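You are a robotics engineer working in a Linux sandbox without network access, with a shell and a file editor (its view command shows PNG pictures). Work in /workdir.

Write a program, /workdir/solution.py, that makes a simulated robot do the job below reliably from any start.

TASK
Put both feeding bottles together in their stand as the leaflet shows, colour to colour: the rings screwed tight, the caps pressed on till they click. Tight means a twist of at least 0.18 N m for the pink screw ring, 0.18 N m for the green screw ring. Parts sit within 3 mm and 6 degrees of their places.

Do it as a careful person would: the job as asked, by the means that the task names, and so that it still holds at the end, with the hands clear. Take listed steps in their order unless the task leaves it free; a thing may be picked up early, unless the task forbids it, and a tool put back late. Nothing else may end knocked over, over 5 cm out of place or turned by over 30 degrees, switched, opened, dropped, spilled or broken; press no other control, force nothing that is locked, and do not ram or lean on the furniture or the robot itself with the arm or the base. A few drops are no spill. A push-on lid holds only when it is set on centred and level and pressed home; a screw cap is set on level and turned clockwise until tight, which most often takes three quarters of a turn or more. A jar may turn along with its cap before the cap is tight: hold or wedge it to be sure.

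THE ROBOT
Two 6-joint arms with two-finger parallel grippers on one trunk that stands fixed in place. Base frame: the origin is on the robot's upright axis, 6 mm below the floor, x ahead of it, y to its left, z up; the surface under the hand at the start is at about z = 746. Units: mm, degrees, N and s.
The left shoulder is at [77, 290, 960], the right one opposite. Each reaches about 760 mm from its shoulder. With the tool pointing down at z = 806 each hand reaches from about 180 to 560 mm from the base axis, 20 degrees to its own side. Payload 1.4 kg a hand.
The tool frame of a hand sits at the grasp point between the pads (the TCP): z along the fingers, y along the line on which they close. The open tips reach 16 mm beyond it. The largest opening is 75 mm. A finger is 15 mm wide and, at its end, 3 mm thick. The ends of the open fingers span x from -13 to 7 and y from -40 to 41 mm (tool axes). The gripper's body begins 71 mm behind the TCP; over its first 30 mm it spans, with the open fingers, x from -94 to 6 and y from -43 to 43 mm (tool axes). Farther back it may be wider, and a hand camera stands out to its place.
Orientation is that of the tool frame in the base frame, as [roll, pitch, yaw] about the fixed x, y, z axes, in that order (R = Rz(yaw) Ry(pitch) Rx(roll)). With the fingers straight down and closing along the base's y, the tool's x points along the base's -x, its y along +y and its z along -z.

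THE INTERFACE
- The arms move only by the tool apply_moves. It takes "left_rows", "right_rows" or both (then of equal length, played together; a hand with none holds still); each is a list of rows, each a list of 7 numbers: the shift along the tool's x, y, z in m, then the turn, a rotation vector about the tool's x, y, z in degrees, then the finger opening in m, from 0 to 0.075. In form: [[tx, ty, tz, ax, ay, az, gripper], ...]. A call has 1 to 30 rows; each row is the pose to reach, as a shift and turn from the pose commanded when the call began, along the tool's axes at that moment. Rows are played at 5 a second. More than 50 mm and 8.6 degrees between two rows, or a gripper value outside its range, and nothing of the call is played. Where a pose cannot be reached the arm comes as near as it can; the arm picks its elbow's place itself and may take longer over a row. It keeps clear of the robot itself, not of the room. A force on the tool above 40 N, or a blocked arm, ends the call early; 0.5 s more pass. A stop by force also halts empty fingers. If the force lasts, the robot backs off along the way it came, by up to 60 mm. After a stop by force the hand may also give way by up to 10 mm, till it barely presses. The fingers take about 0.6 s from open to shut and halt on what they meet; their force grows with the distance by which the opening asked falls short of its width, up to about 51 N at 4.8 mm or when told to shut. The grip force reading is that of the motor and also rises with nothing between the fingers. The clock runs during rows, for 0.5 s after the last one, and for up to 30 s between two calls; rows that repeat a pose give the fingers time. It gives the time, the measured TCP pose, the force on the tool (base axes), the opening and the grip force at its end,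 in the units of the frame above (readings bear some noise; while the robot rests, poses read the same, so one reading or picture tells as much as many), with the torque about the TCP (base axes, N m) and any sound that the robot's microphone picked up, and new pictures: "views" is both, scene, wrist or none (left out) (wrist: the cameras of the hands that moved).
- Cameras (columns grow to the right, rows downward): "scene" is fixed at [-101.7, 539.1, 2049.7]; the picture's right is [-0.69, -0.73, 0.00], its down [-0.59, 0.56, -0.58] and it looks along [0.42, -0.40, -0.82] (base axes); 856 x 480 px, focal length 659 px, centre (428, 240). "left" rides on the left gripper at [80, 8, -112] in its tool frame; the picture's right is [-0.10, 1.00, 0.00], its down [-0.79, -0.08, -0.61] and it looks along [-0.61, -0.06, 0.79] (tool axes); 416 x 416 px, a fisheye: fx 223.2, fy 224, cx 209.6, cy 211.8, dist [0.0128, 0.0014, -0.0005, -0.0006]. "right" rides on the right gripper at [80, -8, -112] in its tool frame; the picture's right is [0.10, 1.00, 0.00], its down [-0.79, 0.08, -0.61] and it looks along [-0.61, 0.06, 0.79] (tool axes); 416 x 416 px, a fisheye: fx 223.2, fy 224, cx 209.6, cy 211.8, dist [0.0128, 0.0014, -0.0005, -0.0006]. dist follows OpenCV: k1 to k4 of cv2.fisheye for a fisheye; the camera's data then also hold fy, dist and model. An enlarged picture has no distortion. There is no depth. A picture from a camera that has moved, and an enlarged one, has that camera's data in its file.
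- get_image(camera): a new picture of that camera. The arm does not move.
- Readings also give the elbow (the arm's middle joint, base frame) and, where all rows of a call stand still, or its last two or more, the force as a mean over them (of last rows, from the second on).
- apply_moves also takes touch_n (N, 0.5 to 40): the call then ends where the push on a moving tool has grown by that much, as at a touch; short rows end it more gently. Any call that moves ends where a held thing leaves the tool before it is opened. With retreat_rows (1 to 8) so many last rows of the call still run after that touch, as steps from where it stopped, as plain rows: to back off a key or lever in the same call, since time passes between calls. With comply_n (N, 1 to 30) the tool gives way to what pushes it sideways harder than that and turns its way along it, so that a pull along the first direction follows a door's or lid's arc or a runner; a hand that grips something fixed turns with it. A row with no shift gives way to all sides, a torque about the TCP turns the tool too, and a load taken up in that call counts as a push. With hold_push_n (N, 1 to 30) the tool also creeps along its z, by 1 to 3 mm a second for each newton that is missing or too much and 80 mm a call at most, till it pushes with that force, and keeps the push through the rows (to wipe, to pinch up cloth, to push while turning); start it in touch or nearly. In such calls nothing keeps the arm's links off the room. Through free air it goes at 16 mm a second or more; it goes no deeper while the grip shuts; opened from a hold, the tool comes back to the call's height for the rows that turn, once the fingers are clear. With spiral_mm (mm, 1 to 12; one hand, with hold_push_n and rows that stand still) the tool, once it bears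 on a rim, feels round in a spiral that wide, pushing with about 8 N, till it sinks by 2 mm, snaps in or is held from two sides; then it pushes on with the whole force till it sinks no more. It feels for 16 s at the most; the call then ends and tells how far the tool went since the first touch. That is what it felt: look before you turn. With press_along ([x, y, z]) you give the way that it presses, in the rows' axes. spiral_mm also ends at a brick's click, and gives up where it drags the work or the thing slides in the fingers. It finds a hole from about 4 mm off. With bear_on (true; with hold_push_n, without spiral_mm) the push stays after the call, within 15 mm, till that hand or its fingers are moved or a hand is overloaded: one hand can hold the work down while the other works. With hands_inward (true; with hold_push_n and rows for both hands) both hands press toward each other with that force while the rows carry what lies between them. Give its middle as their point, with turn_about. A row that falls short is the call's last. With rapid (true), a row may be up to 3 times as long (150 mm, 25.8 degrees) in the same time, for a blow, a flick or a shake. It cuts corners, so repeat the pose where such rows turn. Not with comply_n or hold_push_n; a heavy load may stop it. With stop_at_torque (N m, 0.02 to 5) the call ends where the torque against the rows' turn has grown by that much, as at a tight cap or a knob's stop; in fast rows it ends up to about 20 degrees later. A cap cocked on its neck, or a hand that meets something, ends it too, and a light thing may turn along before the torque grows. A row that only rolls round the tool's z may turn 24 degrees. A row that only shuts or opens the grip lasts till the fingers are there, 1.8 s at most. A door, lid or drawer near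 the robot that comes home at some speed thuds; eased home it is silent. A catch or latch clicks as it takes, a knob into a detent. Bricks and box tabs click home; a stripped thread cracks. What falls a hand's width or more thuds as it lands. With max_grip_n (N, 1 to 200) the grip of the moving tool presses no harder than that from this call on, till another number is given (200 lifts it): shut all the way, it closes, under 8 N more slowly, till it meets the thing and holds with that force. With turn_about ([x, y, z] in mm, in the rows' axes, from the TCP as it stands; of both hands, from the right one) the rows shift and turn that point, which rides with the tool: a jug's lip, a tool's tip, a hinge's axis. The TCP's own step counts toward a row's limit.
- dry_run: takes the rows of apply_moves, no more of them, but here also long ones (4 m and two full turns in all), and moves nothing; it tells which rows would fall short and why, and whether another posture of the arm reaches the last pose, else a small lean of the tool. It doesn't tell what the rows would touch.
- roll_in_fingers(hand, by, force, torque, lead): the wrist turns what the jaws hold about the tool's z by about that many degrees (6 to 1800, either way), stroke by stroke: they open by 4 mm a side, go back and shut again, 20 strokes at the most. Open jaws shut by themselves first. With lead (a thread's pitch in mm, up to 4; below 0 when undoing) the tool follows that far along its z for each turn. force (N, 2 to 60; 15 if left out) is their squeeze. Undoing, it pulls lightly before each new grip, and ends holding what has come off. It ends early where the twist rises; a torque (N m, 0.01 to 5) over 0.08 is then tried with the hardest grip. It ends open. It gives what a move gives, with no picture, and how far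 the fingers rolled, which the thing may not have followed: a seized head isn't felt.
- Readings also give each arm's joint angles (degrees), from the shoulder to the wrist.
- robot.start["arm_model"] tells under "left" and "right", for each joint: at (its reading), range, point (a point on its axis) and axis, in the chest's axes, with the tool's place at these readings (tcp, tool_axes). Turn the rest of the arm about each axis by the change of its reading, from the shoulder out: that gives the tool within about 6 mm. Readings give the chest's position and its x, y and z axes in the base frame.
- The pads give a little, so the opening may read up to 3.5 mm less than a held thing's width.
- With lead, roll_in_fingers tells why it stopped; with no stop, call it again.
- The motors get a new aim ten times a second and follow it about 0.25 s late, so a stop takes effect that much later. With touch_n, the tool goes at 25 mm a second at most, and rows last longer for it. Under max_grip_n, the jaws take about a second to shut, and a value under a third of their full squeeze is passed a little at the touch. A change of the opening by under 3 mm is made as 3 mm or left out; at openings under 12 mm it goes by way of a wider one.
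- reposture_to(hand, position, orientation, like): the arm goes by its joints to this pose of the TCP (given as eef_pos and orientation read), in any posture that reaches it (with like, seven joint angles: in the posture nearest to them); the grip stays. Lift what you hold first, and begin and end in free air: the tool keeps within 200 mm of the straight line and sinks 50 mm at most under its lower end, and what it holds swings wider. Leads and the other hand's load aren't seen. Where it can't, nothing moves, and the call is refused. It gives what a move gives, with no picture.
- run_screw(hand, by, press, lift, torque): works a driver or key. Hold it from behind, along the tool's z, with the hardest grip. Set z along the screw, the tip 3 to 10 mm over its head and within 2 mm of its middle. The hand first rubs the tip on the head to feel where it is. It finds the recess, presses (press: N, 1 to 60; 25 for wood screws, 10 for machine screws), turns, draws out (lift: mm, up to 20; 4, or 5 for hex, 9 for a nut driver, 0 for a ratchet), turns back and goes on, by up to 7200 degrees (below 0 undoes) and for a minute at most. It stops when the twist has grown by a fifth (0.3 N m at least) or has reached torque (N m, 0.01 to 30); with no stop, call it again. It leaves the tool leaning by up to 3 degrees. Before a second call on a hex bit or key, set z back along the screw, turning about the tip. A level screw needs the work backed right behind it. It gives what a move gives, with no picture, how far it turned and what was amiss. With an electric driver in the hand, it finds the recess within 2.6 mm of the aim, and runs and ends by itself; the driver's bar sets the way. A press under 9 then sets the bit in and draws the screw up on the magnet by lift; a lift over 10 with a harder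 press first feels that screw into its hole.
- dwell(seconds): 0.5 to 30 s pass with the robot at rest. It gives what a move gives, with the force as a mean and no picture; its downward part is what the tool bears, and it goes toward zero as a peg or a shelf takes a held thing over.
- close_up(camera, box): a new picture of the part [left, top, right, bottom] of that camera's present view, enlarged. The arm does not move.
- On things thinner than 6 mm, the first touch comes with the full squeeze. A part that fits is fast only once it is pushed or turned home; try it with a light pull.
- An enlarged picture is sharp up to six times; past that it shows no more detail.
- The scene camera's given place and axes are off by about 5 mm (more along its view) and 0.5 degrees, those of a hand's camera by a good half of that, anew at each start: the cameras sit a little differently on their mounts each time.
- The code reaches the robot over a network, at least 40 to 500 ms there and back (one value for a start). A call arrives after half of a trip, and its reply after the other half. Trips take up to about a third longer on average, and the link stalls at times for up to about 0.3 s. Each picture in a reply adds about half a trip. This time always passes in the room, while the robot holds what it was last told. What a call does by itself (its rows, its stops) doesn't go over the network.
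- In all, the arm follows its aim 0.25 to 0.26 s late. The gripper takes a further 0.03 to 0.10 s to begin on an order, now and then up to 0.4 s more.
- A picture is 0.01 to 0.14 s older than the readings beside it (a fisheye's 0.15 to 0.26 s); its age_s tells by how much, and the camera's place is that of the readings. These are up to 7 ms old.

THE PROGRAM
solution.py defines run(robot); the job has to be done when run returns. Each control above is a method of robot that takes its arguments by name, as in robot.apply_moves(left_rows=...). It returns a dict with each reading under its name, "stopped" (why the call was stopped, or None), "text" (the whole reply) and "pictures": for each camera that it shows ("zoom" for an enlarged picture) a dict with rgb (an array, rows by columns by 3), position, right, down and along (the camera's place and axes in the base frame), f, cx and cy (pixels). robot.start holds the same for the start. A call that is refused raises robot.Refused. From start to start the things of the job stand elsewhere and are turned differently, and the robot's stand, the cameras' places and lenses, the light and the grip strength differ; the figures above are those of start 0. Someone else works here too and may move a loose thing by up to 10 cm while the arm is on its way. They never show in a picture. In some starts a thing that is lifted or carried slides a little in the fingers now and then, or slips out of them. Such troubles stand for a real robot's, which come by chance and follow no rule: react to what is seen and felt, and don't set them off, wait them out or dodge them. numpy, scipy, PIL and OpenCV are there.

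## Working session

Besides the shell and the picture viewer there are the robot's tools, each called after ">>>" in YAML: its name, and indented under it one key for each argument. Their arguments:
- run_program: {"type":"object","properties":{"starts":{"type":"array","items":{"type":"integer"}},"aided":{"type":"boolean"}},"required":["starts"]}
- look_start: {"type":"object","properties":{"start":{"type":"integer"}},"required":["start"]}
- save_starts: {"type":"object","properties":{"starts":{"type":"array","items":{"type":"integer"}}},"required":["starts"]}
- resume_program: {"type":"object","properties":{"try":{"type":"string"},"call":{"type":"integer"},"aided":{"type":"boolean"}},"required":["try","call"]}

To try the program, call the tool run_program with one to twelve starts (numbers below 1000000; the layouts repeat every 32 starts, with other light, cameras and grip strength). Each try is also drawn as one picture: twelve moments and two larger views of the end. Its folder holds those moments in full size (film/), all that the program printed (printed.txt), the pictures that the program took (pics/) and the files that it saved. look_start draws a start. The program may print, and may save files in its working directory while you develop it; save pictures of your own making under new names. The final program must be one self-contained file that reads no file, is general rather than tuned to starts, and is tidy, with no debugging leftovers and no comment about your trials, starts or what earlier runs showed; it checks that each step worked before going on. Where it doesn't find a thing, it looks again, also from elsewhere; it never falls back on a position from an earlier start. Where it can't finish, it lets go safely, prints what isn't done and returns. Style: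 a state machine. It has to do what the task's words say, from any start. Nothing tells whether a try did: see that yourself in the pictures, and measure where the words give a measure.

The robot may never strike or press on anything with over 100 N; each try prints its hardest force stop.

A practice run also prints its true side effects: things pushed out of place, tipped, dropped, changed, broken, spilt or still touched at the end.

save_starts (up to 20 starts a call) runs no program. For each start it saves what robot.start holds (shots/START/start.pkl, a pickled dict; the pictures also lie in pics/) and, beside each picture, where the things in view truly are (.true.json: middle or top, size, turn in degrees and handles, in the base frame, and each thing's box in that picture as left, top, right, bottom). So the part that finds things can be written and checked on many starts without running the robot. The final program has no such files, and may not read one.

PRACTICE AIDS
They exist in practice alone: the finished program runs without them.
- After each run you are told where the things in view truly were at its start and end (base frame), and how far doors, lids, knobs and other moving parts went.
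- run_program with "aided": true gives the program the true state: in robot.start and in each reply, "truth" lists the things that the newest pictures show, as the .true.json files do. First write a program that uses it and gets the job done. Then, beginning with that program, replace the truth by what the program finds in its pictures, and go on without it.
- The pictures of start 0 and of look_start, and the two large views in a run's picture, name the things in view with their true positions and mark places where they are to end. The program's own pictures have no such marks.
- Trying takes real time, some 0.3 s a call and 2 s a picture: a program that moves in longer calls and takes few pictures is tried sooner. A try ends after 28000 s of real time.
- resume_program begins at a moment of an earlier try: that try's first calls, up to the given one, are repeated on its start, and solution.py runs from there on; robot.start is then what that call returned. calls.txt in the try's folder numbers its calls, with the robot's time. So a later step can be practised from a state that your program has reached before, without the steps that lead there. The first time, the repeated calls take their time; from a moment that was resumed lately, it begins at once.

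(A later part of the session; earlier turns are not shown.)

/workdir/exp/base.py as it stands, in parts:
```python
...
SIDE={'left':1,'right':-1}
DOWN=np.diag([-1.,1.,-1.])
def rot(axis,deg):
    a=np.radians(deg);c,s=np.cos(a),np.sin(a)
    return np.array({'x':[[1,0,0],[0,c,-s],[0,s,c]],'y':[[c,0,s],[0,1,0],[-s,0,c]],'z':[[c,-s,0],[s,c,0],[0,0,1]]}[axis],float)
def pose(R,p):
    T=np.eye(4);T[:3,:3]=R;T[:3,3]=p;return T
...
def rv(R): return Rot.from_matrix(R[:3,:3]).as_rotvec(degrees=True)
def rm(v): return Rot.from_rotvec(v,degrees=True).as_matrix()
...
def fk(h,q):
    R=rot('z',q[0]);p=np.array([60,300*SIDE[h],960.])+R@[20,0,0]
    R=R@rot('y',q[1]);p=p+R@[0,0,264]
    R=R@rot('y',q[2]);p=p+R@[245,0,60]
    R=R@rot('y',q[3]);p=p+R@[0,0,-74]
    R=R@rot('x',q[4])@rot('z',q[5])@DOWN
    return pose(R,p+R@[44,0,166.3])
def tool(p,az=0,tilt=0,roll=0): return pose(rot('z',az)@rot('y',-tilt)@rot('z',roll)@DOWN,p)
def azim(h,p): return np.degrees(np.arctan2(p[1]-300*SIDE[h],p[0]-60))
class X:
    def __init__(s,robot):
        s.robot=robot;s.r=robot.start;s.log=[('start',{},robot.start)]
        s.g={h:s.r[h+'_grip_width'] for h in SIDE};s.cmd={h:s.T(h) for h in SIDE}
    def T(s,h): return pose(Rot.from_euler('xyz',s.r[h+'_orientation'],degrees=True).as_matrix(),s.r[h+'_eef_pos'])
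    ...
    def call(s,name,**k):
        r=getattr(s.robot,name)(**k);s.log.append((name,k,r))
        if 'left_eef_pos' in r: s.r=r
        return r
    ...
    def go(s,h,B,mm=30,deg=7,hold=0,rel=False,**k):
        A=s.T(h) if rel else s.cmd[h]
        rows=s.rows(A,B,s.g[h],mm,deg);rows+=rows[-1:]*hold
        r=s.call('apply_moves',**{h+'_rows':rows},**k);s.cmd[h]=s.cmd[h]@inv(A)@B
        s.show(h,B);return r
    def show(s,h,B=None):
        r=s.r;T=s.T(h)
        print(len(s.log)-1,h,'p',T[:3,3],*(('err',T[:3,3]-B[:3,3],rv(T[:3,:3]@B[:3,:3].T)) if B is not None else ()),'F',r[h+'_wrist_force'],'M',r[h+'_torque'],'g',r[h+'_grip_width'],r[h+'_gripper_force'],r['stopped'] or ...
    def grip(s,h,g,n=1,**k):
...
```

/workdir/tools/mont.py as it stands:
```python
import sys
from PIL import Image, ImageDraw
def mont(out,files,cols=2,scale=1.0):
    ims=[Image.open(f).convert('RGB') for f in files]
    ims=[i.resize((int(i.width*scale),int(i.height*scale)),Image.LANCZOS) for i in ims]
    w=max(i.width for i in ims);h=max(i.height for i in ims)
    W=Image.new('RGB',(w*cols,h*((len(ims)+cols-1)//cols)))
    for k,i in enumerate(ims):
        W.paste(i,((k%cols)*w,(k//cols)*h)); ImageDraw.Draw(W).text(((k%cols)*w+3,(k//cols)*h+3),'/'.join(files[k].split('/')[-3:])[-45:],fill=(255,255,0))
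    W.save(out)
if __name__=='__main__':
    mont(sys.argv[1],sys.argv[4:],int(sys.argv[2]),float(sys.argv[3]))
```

```bash
cd /workdir; python3 - <<'E'
import re
s=open('exp/base.py').read()
s=s.replace("('left_','right_','time_s','chest')","('left_','right_','time_s','chest','left joints allow','right joints allow')")
s=s.replace("def tool(",'''def ik(h,T):
    R=T[:3,:3]@DOWN;w=T[:3,3]-T[:3,:3]@[44,0,166.3]-[60,300*SIDE[h],960]
    az=np.degrees(np.arctan2(w[1],w[0]));M=rot('z',-az)@R
    a5=np.degrees(np.arcsin(-M[1,2]));pit=np.arctan2(M[0,2],M[2,2]);a6=np.degrees(np.arctan2(M[1,0],M[1,1]))
    r=np.hypot(w[0],w[1])-20+74*np.sin(pit);z=w[2]+74*np.cos(pit);L=np.hypot(245,60)
    c=(r*r+z*z-264**2-L*L)/(2*264*L);e=np.arccos(np.clip(c,-1,1))
    a2=np.degrees(np.arctan2(r,z)-np.arctan2(L*np.sin(e),264+L*np.cos(e)));a3=np.degrees(e-np.arctan2(245,60))
    return np.array([az,a2,a3,np.degrees(pit)-a2-a3,a5,a6])
def jac(h,q):
    T=fk(h,q);J=np.zeros((6,6))
    for i in range(6):
        U=fk(h,q+np.eye(6)[i]*0.01);J[:3,i]=(U[:3,3]-T[:3,3])/1000/np.radians(.01);J[3:,i]=rv(U[:3,:3]@T[:3,:3].T)/.01
    return J
def tool(''')
open('exp/base.py','w').write(s)
E
cat > tools/jan.py <<'E'
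import sys;sys.path.insert(0,'exp')
from base import *
log=pickle.load(open(sys.argv[1]+'/log.pkl','rb'));h='left'
def TT(r): return pose(Rot.from_euler('xyz',r[h+'_orientation'],degrees=True).as_matrix(),r[h+'_eef_pos'])
C=TT(log[0][2]);E=[];U=[]
for i,(n,k,r) in enumerate(log):
    if n!='apply_moves':continue
    w=k[h+'_rows'][-1];C=C@pose(rm(w[3:6]),np.array(w[:3])*1000)
    q=ik(h,TT(r));qc=ik(h,C);tau=-jac(h,q).T@np.r_[r[h+'_wrist_force'],r[h+'_torque']]
    E.append(qc-q);U.append(tau)
    if i<12 or i>39: print(i,q,qc-q,tau)
E=np.array(E);U=np.array(U)
for j in range(6):
    p=np.polyfit(np.radians(E[:,j]),U[:,j],1);print(j,p,np.std(U[:,j]-np.polyval(p,np.radians(E[:,j]))))
E
python3 tools/jan.py runs/004_start4; ls runs/004_start4/pics; python3 tools/mont.py view/a.png 4 1 runs/004_start4/pics/0[45]*.png
```

```text
2 [-21.63  25.18  -9.51 -15.16   0.49   1.43] [-0.47  1.18 -1.67 -0.02 -0.49 -1.33] [-0.27 -1.26 -3.19 -2.2  -0.16 -0.06]
3 [-21.65  25.12  -9.6  -15.22   0.5    0.85] [-0.45  1.24 -1.59  0.04 -0.5  -0.75] [-0.36 -1.1  -3.07 -2.21 -0.2  -0.01]
4 [-21.65  25.16  -9.89 -15.16   0.5    0.75] [-0.39  1.42 -1.62  0.09 -0.5  -0.71] [ 0.06 -1.16 -3.02 -2.1   0.   -0.08]
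5 [-21.65  25.45 -10.21 -15.23   0.5    0.75] [-0.34  1.36 -1.63  0.26 -0.5  -0.76] [-0.28 -1.35 -3.43 -2.37 -0.17 -0.02]
6 [-21.66  25.65 -10.63 -15.21   0.5    0.66] [-0.28  1.38 -1.54  0.35 -0.5  -0.72] [-0.26 -1.32 -3.33 -2.31 -0.18  0.01]
7 [-21.64  25.89 -11.07 -15.12   0.5    0.64] [-0.24  1.36 -1.43  0.36 -0.5  -0.76] [-0.24 -1.14 -3.07 -2.19 -0.13 -0.06]
8 [-21.6   26.1  -11.33 -15.07   0.5    0.6 ] [-0.22  1.38 -1.5   0.42 -0.5  -0.78] [-0.21 -1.13 -3.08 -2.2  -0.16 -0.04]
9 [-21.54  26.35 -11.7  -15.04   0.5    0.44] [-0.23  1.36 -1.46  0.5  -0.5  -0.67] [ 0.06 -1.31 -3.05 -2.01  0.01 -0.06]
10 [-21.62  26.26 -11.59 -15.16   0.5    0.42] [-0.21  1.22 -1.24  0.51 -0.5  -0.59] [-0.34 -0.89 -2.6  -1.91 -0.18 -0.  ]
11 [-21.63  26.27 -11.6  -15.16   0.5    0.43] [-0.25  0.99 -0.9   0.4  -0.5  -0.55] [-0.14 -0.95 -2.53 -1.79 -0.07 -0.03]
40 [-21.65  -0.05  23.82 -50.47   0.22   0.04] [-0.46 -1.05  1.04 -3.3  -0.22 -0.04] [-0.73  1.    2.59  1.51 -0.38  0.11]
41 [-21.67  -0.15  23.97 -52.31   0.23   0.06] [-0.44 -0.94  0.9  -1.46 -0.23 -0.06] [-0.32  0.48  2.22  1.48 -0.17  0.07]
42 [-23.08  32.72 -14.57 -50.15   0.35   0.24] [-0.42  1.37 -1.55  2.18 -0.35 -0.24] [-0.52 -1.61 -3.66 -2.66 -0.2  -0.01]
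43 [-23.09  32.67 -14.44 -49.53   0.35   0.25] [-0.41  1.42 -1.68  1.56 -0.35 -0.25] [ 0.04 -1.93 -4.02 -2.85 -0.02 -0.04]
44 [-23.12  21.78  13.58 -82.66   0.36   0.42] [-0.37 -1.81  1.1  -2.   -0.36 -0.42] [-0.36  0.77  2.97  1.84 -0.13 -0.02]
45 [-23.1   21.69  13.87 -83.46   0.24   0.4 ] [-0.4  -1.72  0.82 -1.2  -0.24 -0.4 ] [-0.59  0.43  2.65  1.7  -0.2   0.01]
46 [ -0.09  32.57   4.38 -83.45   0.62   0.4 ] [ 0.08  1.64 -2.15  2.01 -0.62 -0.4 ] [-0.03 -0.62 -2.7  -1.74  0.01 -0.05]
47 [ -0.05  32.61   4.16 -83.17   0.6    0.38] [ 0.04  1.61 -1.94  1.73 -0.59 -0.37] [-0.12 -1.4  -3.47 -2.11 -0.12 -0.04]
48 [ -0.14   8.72  28.93 -38.94   0.71   0.34] [ 0.14 -1.5   1.37  1.42 -0.71 -0.34] [0.14 0.38 1.92 1.59 0.01 0.01]
49 [ -0.16   8.52  29.14 -38.65   0.71   0.36] [ 0.16 -1.3   1.16  1.13 -0.71 -0.36] [-0.13  0.64  2.42  1.78 -0.19  0.01]
50 [ -0.1   30.38  19.04 -31.21   0.71   0.29] [ 0.1   0.89 -1.49  2.39 -0.7  -0.29] [ 0.07 -0.89 -2.53 -1.41 -0.   -0.02]
51 [ -0.13  30.33  18.93 -30.36   0.69   0.32] [ 0.14  0.93 -1.38  1.54 -0.69 -0.32] [-0.21 -0.92 -2.57 -1.42 -0.17  0.01]
52 [-30.07  30.2   10.4  -39.39  -0.31   0.37] [-0.29  0.82 -0.27 -1.74  0.31 -0.39] [ 0.01 -0.92 -2.67 -1.94 -0.   -0.08]
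53 [-30.11  30.15  10.48 -39.53  -0.31   0.41] [-0.25  0.87 -0.36 -1.61  0.31 -0.43] [-0.02 -0.9  -2.89 -2.13  0.01 -0.  ]
0 [32.62 -0.06] 0.1714735951876973
1 [-45.07  -0.02] 0.4678870834481083
2 [112.45  -0.09] 0.6239749816338291
3 [-32.12  -0.33] 1.257448896661487
4 [ 3.04 -0.12] 0.09943681545328062
5 [6.2  0.03] 0.034179611169092135
000_left.json
000_left.png
000_right.json
000_right.png
000_scene.json
000_scene.png
047_left.json
047_left.png
050_left.json
050_left.png
053_left.json
053_left.png
055_left.json
055_left.png
058_left.json
058_left.png
061_left.json
061_left.png
063_left.json
063_left.png
066_zoom.json
066_zoom.png
067_zoom.json
067_zoom.png
068_zoom.json
068_zoom.png
069_zoom.json
069_zoom.png
070_left.json
070_left.png
```

View /workdir/view/a.png

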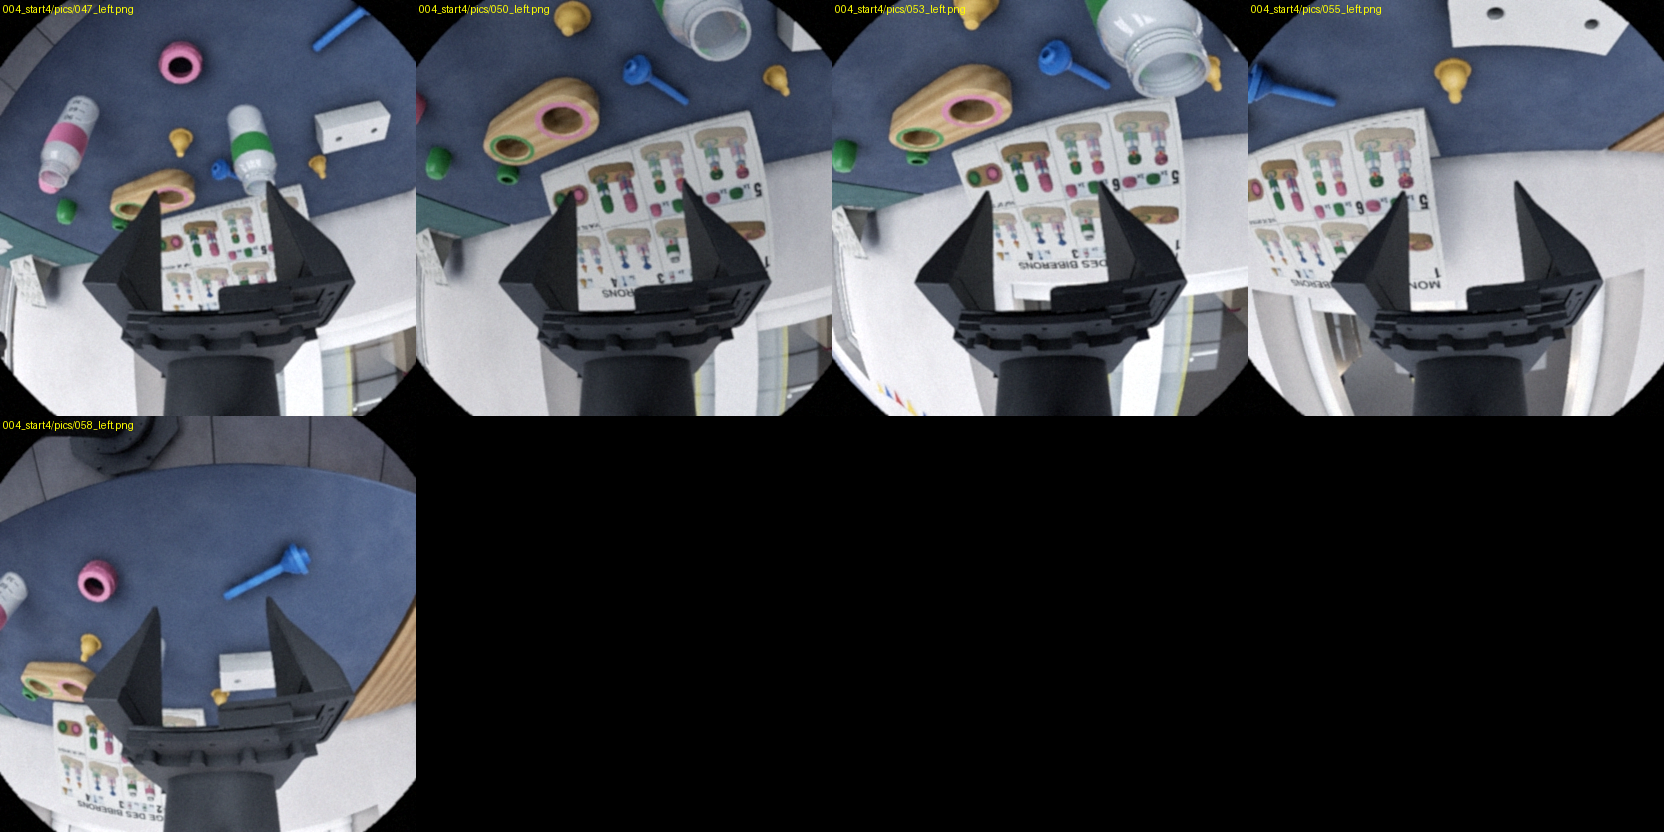

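```bash
cd /workdir; cat > exp/e2.py <<'E'
def main(x):
    for h in SIDE:
        p=[150,SIDE[h]*600,1000];x.go(h,tool(p,azim(h,p),0))
    r=x.call('get_image',camera='scene');c=r['pictures']['scene']
    tr=r['truth'];tr=tr['things'] if isinstance(tr,dict) else tr
    for t in tr:
        b=t['box'];m=4
        r=x.call('close_up',camera='scene',box=[max(b[0]-m,0),max(b[1]-m,0),min(b[2]+m,856),min(b[3]+m,480)])
        cv2.imwrite(f"z{len(x.log)-1:02d}.png",r['pictures']['zoom']['rgb'][...,::-1])
        print(len(x.log)-1,t['name'],t['centre'])
E
cat exp/base.py exp/e2.py > solution.py
```

```text
(no output)
```

>>> run_program:
  starts: [26,15,30]
  aided: true

```text
start 26: the program crashed; ended at 8 s after 3 calls; force stops 0; side effects: none; picture: runs/005_start26/film.png
truly, at the start (base frame, mm): beech bottle stand middle [359.0, 111.0, 750.0], turned 78.0 degrees; pink feeding bottle middle [348.0, -195.0, 795.0], turned 23.0 degrees; blue vent tube middle [469.0, -242.0, 744.0], turned -63.0 degrees; amber teat middle [272.0, -289.0, 752.0], turned -157.0 degrees; green feeding bottle middle [346.0, -99.0, 795.0], turned 112.0 degrees; blue vent tube middle [643.0, -11.0, 744.0], turned 165.0 degrees; amber teat middle [203.0, -242.0, 752.0], turned 16.0 degrees; pink screw ring middle [261.0, -66.0, 743.0], turned -86.0 degrees; pink teat cap middle [333.0, -578.0, 757.0], turned 3.0 degrees; green screw ring middle [445.0, -478.0, 743.0], turned -152.0 degrees; green teat cap middle [257.0, -370.0, 757.0], turned -139.0 degrees; white draining block middle [523.0, 115.0, 750.0], turned -99.0 degrees; leaflet middle [687.0, -318.0, 864.0], turned -103.0 degrees
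truly, at the end (base frame, mm): beech bottle stand middle [359.0, 111.0, 750.0], turned 78.0 degrees; pink feeding bottle middle [348.0, -195.0, 795.0], turned 23.0 degrees; blue vent tube middle [469.0, -242.0, 744.0], turned -63.0 degrees; amber teat middle [272.0, -289.0, 752.0], turned -157.0 degrees; green feeding bottle middle [346.0, -99.0, 795.0], turned 112.0 degrees; blue vent tube middle [643.0, -11.0, 744.0], turned 165.0 degrees; amber teat middle [203.0, -242.0, 752.0], turned 16.0 degrees; pink screw ring middle [261.0, -66.0, 743.0], turned -86.0 degrees; pink teat cap middle [333.0, -578.0, 757.0], turned 3.0 degrees; green screw ring middle [445.0, -478.0, 743.0], turned -152.0 degrees; green teat cap middle [257.0, -370.0, 757.0], turned -139.0 degrees
1 left p [ 149.8  600.  1000.7] err [-0.2  0.   0.7] [1.76 0.31 0.01] F [-1.8, -8.4, -5.9] M [0.17, 0.01, 0.06] g 74.9 0.0  
2 right p [ 150.1 -601.  1001.6] err [ 0.1 -1.   1.6] [-1.39 -0.23  1.8 ] F [-2.3, 7.8, -5.0] M [-0.09, -0.04, 0.11] g 74.9 0.1  
Traceback (most recent call last):
  File "solution.py", line 65, in run
    try: main(x)
         ~~~~^^^
  File "solution.py", line 73, in main
    b=t['box'];m=4
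      ~^^^^^^^
KeyError: 'box'

start 15: the program crashed; ended at 8 s after 3 calls; force stops 0; side effects: none; picture: runs/005_start15/film.png
truly, at the start (base frame, mm): beech bottle stand middle [436.0, 1.0, 757.0], turned -83.0 degrees; pink feeding bottle middle [604.0, -166.0, 802.0], turned 75.0 degrees; blue vent tube middle [395.0, 283.0, 751.0], turned -159.0 degrees; amber teat middle [337.0, -11.0, 759.0], turned -175.0 degrees; green feeding bottle middle [572.0, 196.0, 802.0], turned 8.0 degrees; blue vent tube middle [370.0, 179.0, 751.0], turned -95.0 degrees; amber teat middle [533.0, 104.0, 759.0], turned -77.0 degrees; pink screw ring middle [277.0, 318.0, 751.0], turned 145.0 degrees; pink teat cap middle [518.0, -268.0, 764.0], turned 85.0 degrees; green screw ring middle [449.0, -185.0, 751.0], turned -64.0 degrees; green teat cap middle [562.0, -20.0, 764.0], turned 132.0 degrees; white draining block middle [504.0, 311.0, 757.0], turned -86.0 degrees
truly, at the end (base frame, mm): beech bottle stand middle [436.0, 1.0, 757.0], turned -83.0 degrees; pink feeding bottle middle [604.0, -166.0, 802.0], turned 75.0 degrees; blue vent tube middle [395.0, 283.0, 751.0], turned -159.0 degrees; amber teat middle [337.0, -11.0, 759.0], turned -175.0 degrees; green feeding bottle middle [572.0, 196.0, 802.0], turned 8.0 degrees; blue vent tube middle [370.0, 179.0, 751.0], turned -95.0 degrees; amber teat middle [533.0, 104.0, 759.0], turned -77.0 degrees; pink screw ring middle [277.0, 318.0, 751.0], turned 145.0 degrees; pink teat cap middle [518.0, -268.0, 764.0], turned 85.0 degrees; green screw ring middle [449.0, -185.0, 751.0], turned -64.0 degrees; green teat cap middle [562.0, -20.0, 764.0], turned 132.0 degrees
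1 left p [ 148.8  604.8 1003.1] err [-1.2  4.8  3.1] [ 2.15  0.17 -1.09] F [-1.6, -7.6, -4.0] M [0.07, -0.01, -0.08] g 75.0 0.1  
2 right p [ 149.3 -602.7  998.1] err [-0.7 -2.7 -1.9] [-2.08  0.32 -0.11] F [-1.9, 7.3, -4.5] M [-0.12, 0.03, -0.06] g 75.0 0.0  
Traceback (most recent call last):
  File "solution.py", line 65, in run
    try: main(x)
         ~~~~^^^
  File "solution.py", line 73, in main
    b=t['box'];m=4
      ~^^^^^^^
KeyError: 'box'

start 30: the program crashed; ended at 0 s after 1 calls; force stops 0; side effects: none; picture: runs/005_start30/film.png
truly, at the start (base frame, mm): beech bottle stand middle [332.0, 134.0, 756.0], turned 124.0 degrees; pink feeding bottle middle [320.0, -94.0, 801.0], turned -8.0 degrees; blue vent tube middle [254.0, 327.0, 751.0], turned 158.0 degrees; amber teat middle [355.0, -305.0, 758.0], turned 147.0 degrees; green feeding bottle middle [509.0, 107.0, 801.0], turned 26.0 degrees; blue vent tube middle [388.0, 302.0, 750.0], turned -140.0 degrees; amber teat middle [539.0, 187.0, 758.0], turned -138.0 degrees; pink screw ring middle [542.0, 1.0, 750.0], turned 170.0 degrees; pink teat cap middle [491.0, -104.0, 763.0], turned -71.0 degrees; green screw ring middle [411.0, -90.0, 750.0], turned -112.0 degrees; green teat cap middle [533.0, -201.0, 763.0], turned 117.0 degrees; white draining block middle [501.0, 364.0, 756.0], turned -91.0 degrees
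truly, at the end (base frame, mm): beech bottle stand middle [332.0, 134.0, 756.0], turned 124.0 degrees; pink feeding bottle middle [320.0, -94.0, 801.0], turned -8.0 degrees; blue vent tube middle [254.0, 327.0, 751.0], turned 158.0 degrees; amber teat middle [355.0, -305.0, 758.0], turned 147.0 degrees; green feeding bottle middle [509.0, 107.0, 801.0], turned 26.0 degrees; blue vent tube middle [388.0, 302.0, 750.0], turned -140.0 degrees; amber teat middle [539.0, 187.0, 758.0], turned -138.0 degrees; pink screw ring middle [542.0, 1.0, 750.0], turned 170.0 degrees; pink teat cap middle [491.0, -104.0, 763.0], turned -71.0 degrees; green screw ring middle [411.0, -90.0, 750.0], turned -112.0 degrees; green teat cap middle [533.0, -201.0, 763.0], turned 117.0 degrees; white draining block middle [501.0, 364.0, 756.0], turned -91.0 degrees
Traceback (most recent call last):
  File "solution.py", line 65, in run
    try: main(x)
         ~~~~^^^
  File "solution.py", line 69, in main
    p=[150,SIDE[h]*600,1000];x.go(h,tool(p,azim(h,p),0))
                             ~~~~^^^^^^^^^^^^^^^^^^^^^^^
  File "solution.py", line 55, in go
    r=s.call('apply_moves',**{h+'_rows':rows},**k);s.cmd[h]=s.cmd[h]@inv(A)@B
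  File "solution.py", line 45, in call
    r=getattr(s.robot,name)(**k);s.log.append((name,k,r))
Refused: 0.0751 is not a number from 0 to 0.075
```

```bash
cd /workdir; ls runs; python3 tools/mont.py view/a.png 3 0.75 runs/*start26/z*.png
```

```text
003_start4
004_start4
005_start15
005_start26
005_start30Traceback (most recent call last):
  File "/workdir/tools/mont.py", line 12, in <module>
    mont(sys.argv[1],sys.argv[4:],int(sys.argv[2]),float(sys.argv[3]))
    ~~~~^^^^^^^^^^^^^^^^^^^^^^^^^^^^^^^^^^^^^^^^^^^^^^^^^^^^^^^^^^^^^^
  File "/workdir/tools/mont.py", line 4, in mont
    ims=[Image.open(f).convert('RGB') for f in files]
         ~~~~~~~~~~^^^
    fp = builtins.open(filename, "rb")
FileNotFoundError: [Errno 2] No such file or directory: 'runs/*start26/z*.png'
```

View /workdir/view/a.png

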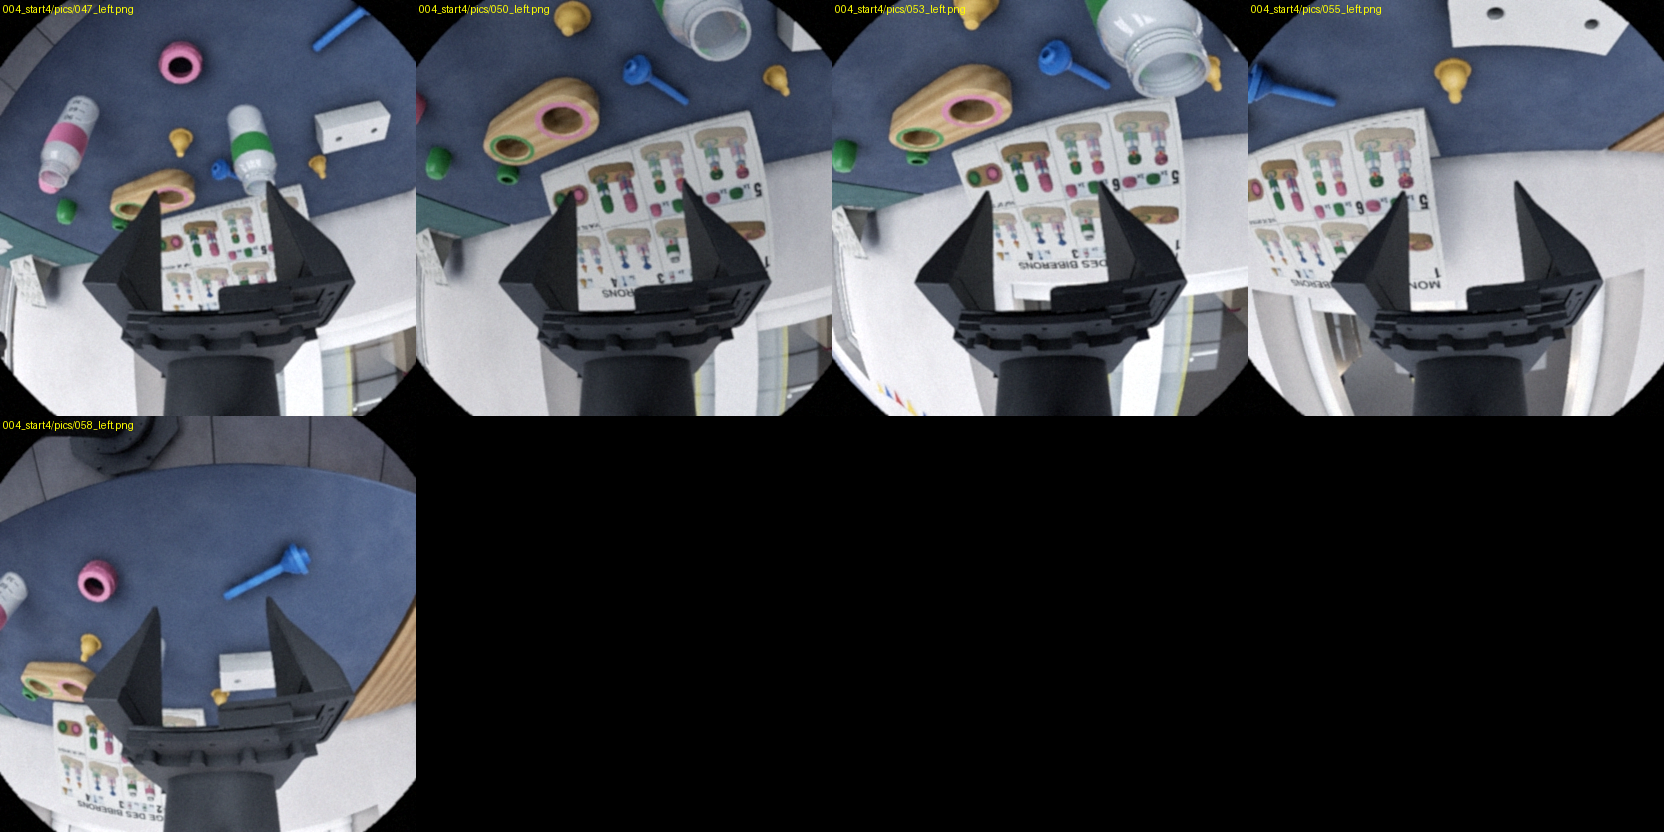

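```bash
cd /workdir; sed -i "s/s.g={h:s.r\[h+'_grip_width'\] for h in SIDE}/s.g={h:min(75,s.r[h+'_grip_width']) for h in SIDE}/" exp/base.py
cat > exp/e2.py <<'E'
def main(x):
    for h in SIDE:
        p=[150,SIDE[h]*(600 if h=='right' else 100),1030];x.go(h,tool(p,azim(h,p),0)) if h=='right' else 0
    r=x.call('get_image',camera='scene');c=r['pictures']['scene']
    tr=r['truth'];tr=tr['things'] if isinstance(tr,dict) else tr
    for t in tr:
        d=np.array([c['right'],c['down'],c['along']])@(np.array(t['centre'])-c['position']);u=d[:2]/d[2]*c['f']+[c['cx'],c['cy']];m=np.linalg.norm(t['size'])/2/d[2]*c['f']*0.9
        if 'leaf' in t['name'] or not(m<u[0]<856-m and 0<u[1]<480): continue
        r=x.call('close_up',camera='scene',box=[int(max(u[0]-m,0)),int(max(u[1]-m,0)),int(min(u[0]+m,856)),int(min(u[1]+m,480))])
        cv2.imwrite(f"z{len(x.log)-1:02d}.png",r['pictures']['zoom']['rgb'][...,::-1])
E
cat exp/base.py exp/e2.py > solution.py
```

```text
(no output)
```

>>> run_program:
  starts: [26,30]
  aided: true

```text
start 26: the program ran to its end; ended at 5 s after 14 calls; force stops 0; side effects: none; picture: runs/006_start26/film.png
truly, at the start (base frame, mm): beech bottle stand middle [359.0, 111.0, 750.0], turned 78.0 degrees; pink feeding bottle middle [348.0, -195.0, 795.0], turned 23.0 degrees; blue vent tube middle [469.0, -242.0, 744.0], turned -63.0 degrees; amber teat middle [272.0, -289.0, 752.0], turned -157.0 degrees; green feeding bottle middle [346.0, -99.0, 795.0], turned 112.0 degrees; blue vent tube middle [643.0, -11.0, 744.0], turned 165.0 degrees; amber teat middle [203.0, -242.0, 752.0], turned 16.0 degrees; pink screw ring middle [261.0, -66.0, 743.0], turned -86.0 degrees; pink teat cap middle [333.0, -578.0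, 757.0], turned 3.0 degrees; green screw ring middle [445.0, -478.0, 743.0], turned -152.0 degrees; green teat cap middle [257.0, -370.0, 757.0], turned -139.0 degrees; white draining block middle [523.0, 115.0, 750.0], turned -99.0 degrees; leaflet middle [687.0, -318.0, 864.0], turned -103.0 degrees
truly, at the end (base frame, mm): beech bottle stand middle [359.0, 111.0, 750.0], turned 78.0 degrees; pink feeding bottle middle [348.0, -195.0, 795.0], turned 23.0 degrees; blue vent tube middle [469.0, -242.0, 744.0], turned -63.0 degrees; amber teat middle [272.0, -289.0, 752.0], turned -157.0 degrees; green feeding bottle middle [346.0, -99.0, 795.0], turned 112.0 degrees; blue vent tube middle [643.0, -11.0, 744.0], turned 165.0 degrees; amber teat middle [203.0, -242.0, 752.0], turned 16.0 degrees; pink screw ring middle [261.0, -66.0, 743.0], turned -86.0 degrees; pink teat cap middle [333.0, -578.0, 757.0], turned 3.0 degrees; green screw ring middle [445.0, -478.0, 743.0], turned -152.0 degrees; green teat cap middle [257.0, -370.0, 757.0], turned -139.0 degrees; white draining block middle [523.0, 115.0, 750.0], turned -99.0 degrees
1 right p [ 162.2 -576.5 1024.9] err [12.2 23.5 -5.1] [-1.32 -0.18  8.1 ] F [-2.4, 8.0, -6.1] M [-0.12, -0.02, 0.12] g 74.9 0.1  ['right hand out of reach, approached as far as the arm can: row 11 (row 11: joint 4 at its end (1 is at the shoulder); short by 26.0 mm and 7.0 degrees)']

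start 30: the program ran to its end; ended at 10 s after 14 calls; force stops 0; side effects: none; picture: runs/006_start30/film.png
truly, at the start (base frame, mm): beech bottle stand middle [332.0, 134.0, 756.0], turned 124.0 degrees; pink feeding bottle middle [320.0, -94.0, 801.0], turned -8.0 degrees; blue vent tube middle [254.0, 327.0, 751.0], turned 158.0 degrees; amber teat middle [355.0, -305.0, 758.0], turned 147.0 degrees; green feeding bottle middle [509.0, 107.0, 801.0], turned 26.0 degrees; blue vent tube middle [388.0, 302.0, 750.0], turned -140.0 degrees; amber teat middle [539.0, 187.0, 758.0], turned -138.0 degrees; pink screw ring middle [542.0, 1.0, 750.0], turned 170.0 degrees; pink teat cap middle [491.0, -104.0, 763.0], turned -71.0 degrees; green screw ring middle [411.0, -90.0, 750.0], turned -112.0 degrees; green teat cap middle [533.0, -201.0, 763.0], turned 117.0 degrees; white draining block middle [501.0, 364.0, 756.0], turned -91.0 degrees
truly, at the end (base frame, mm): beech bottle stand middle [332.0, 134.0, 756.0], turned 124.0 degrees; pink feeding bottle middle [320.0, -94.0, 801.0], turned -8.0 degrees; blue vent tube middle [254.0, 327.0, 751.0], turned 158.0 degrees; amber teat middle [355.0, -305.0, 758.0], turned 147.0 degrees; green feeding bottle middle [509.0, 107.0, 801.0], turned 26.0 degrees; blue vent tube middle [388.0, 302.0, 750.0], turned -140.0 degrees; amber teat middle [539.0, 187.0, 758.0], turned -138.0 degrees; pink screw ring middle [542.0, 1.0, 750.0], turned 170.0 degrees; pink teat cap middle [491.0, -104.0, 763.0], turned -71.0 degrees; green screw ring middle [411.0, -90.0, 750.0], turned -112.0 degrees; green teat cap middle [533.0, -201.0, 763.0], turned 117.0 degrees; white draining block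 middle [501.0, 364.0, 756.0], turned -91.0 degrees
1 right p [ 162.4 -581.8 1023.7] err [12.4 18.2 -6.3] [-1.43  0.11  7.69] F [-2.7, 7.4, -4.4] M [-0.1, -0.01, 0.13] g 75.1 0.0  ['right hand out of reach, approached as far as the arm can: row 11 (row 11: joint 4 at its end (1 is at the shoulder); short by 23.0 mm and 7.0 degrees)']
```

```bash
cd /workdir; python3 tools/mont.py view/a.png 3 0.75 runs/006*start26/z*.png
```

```text
(no output)
```

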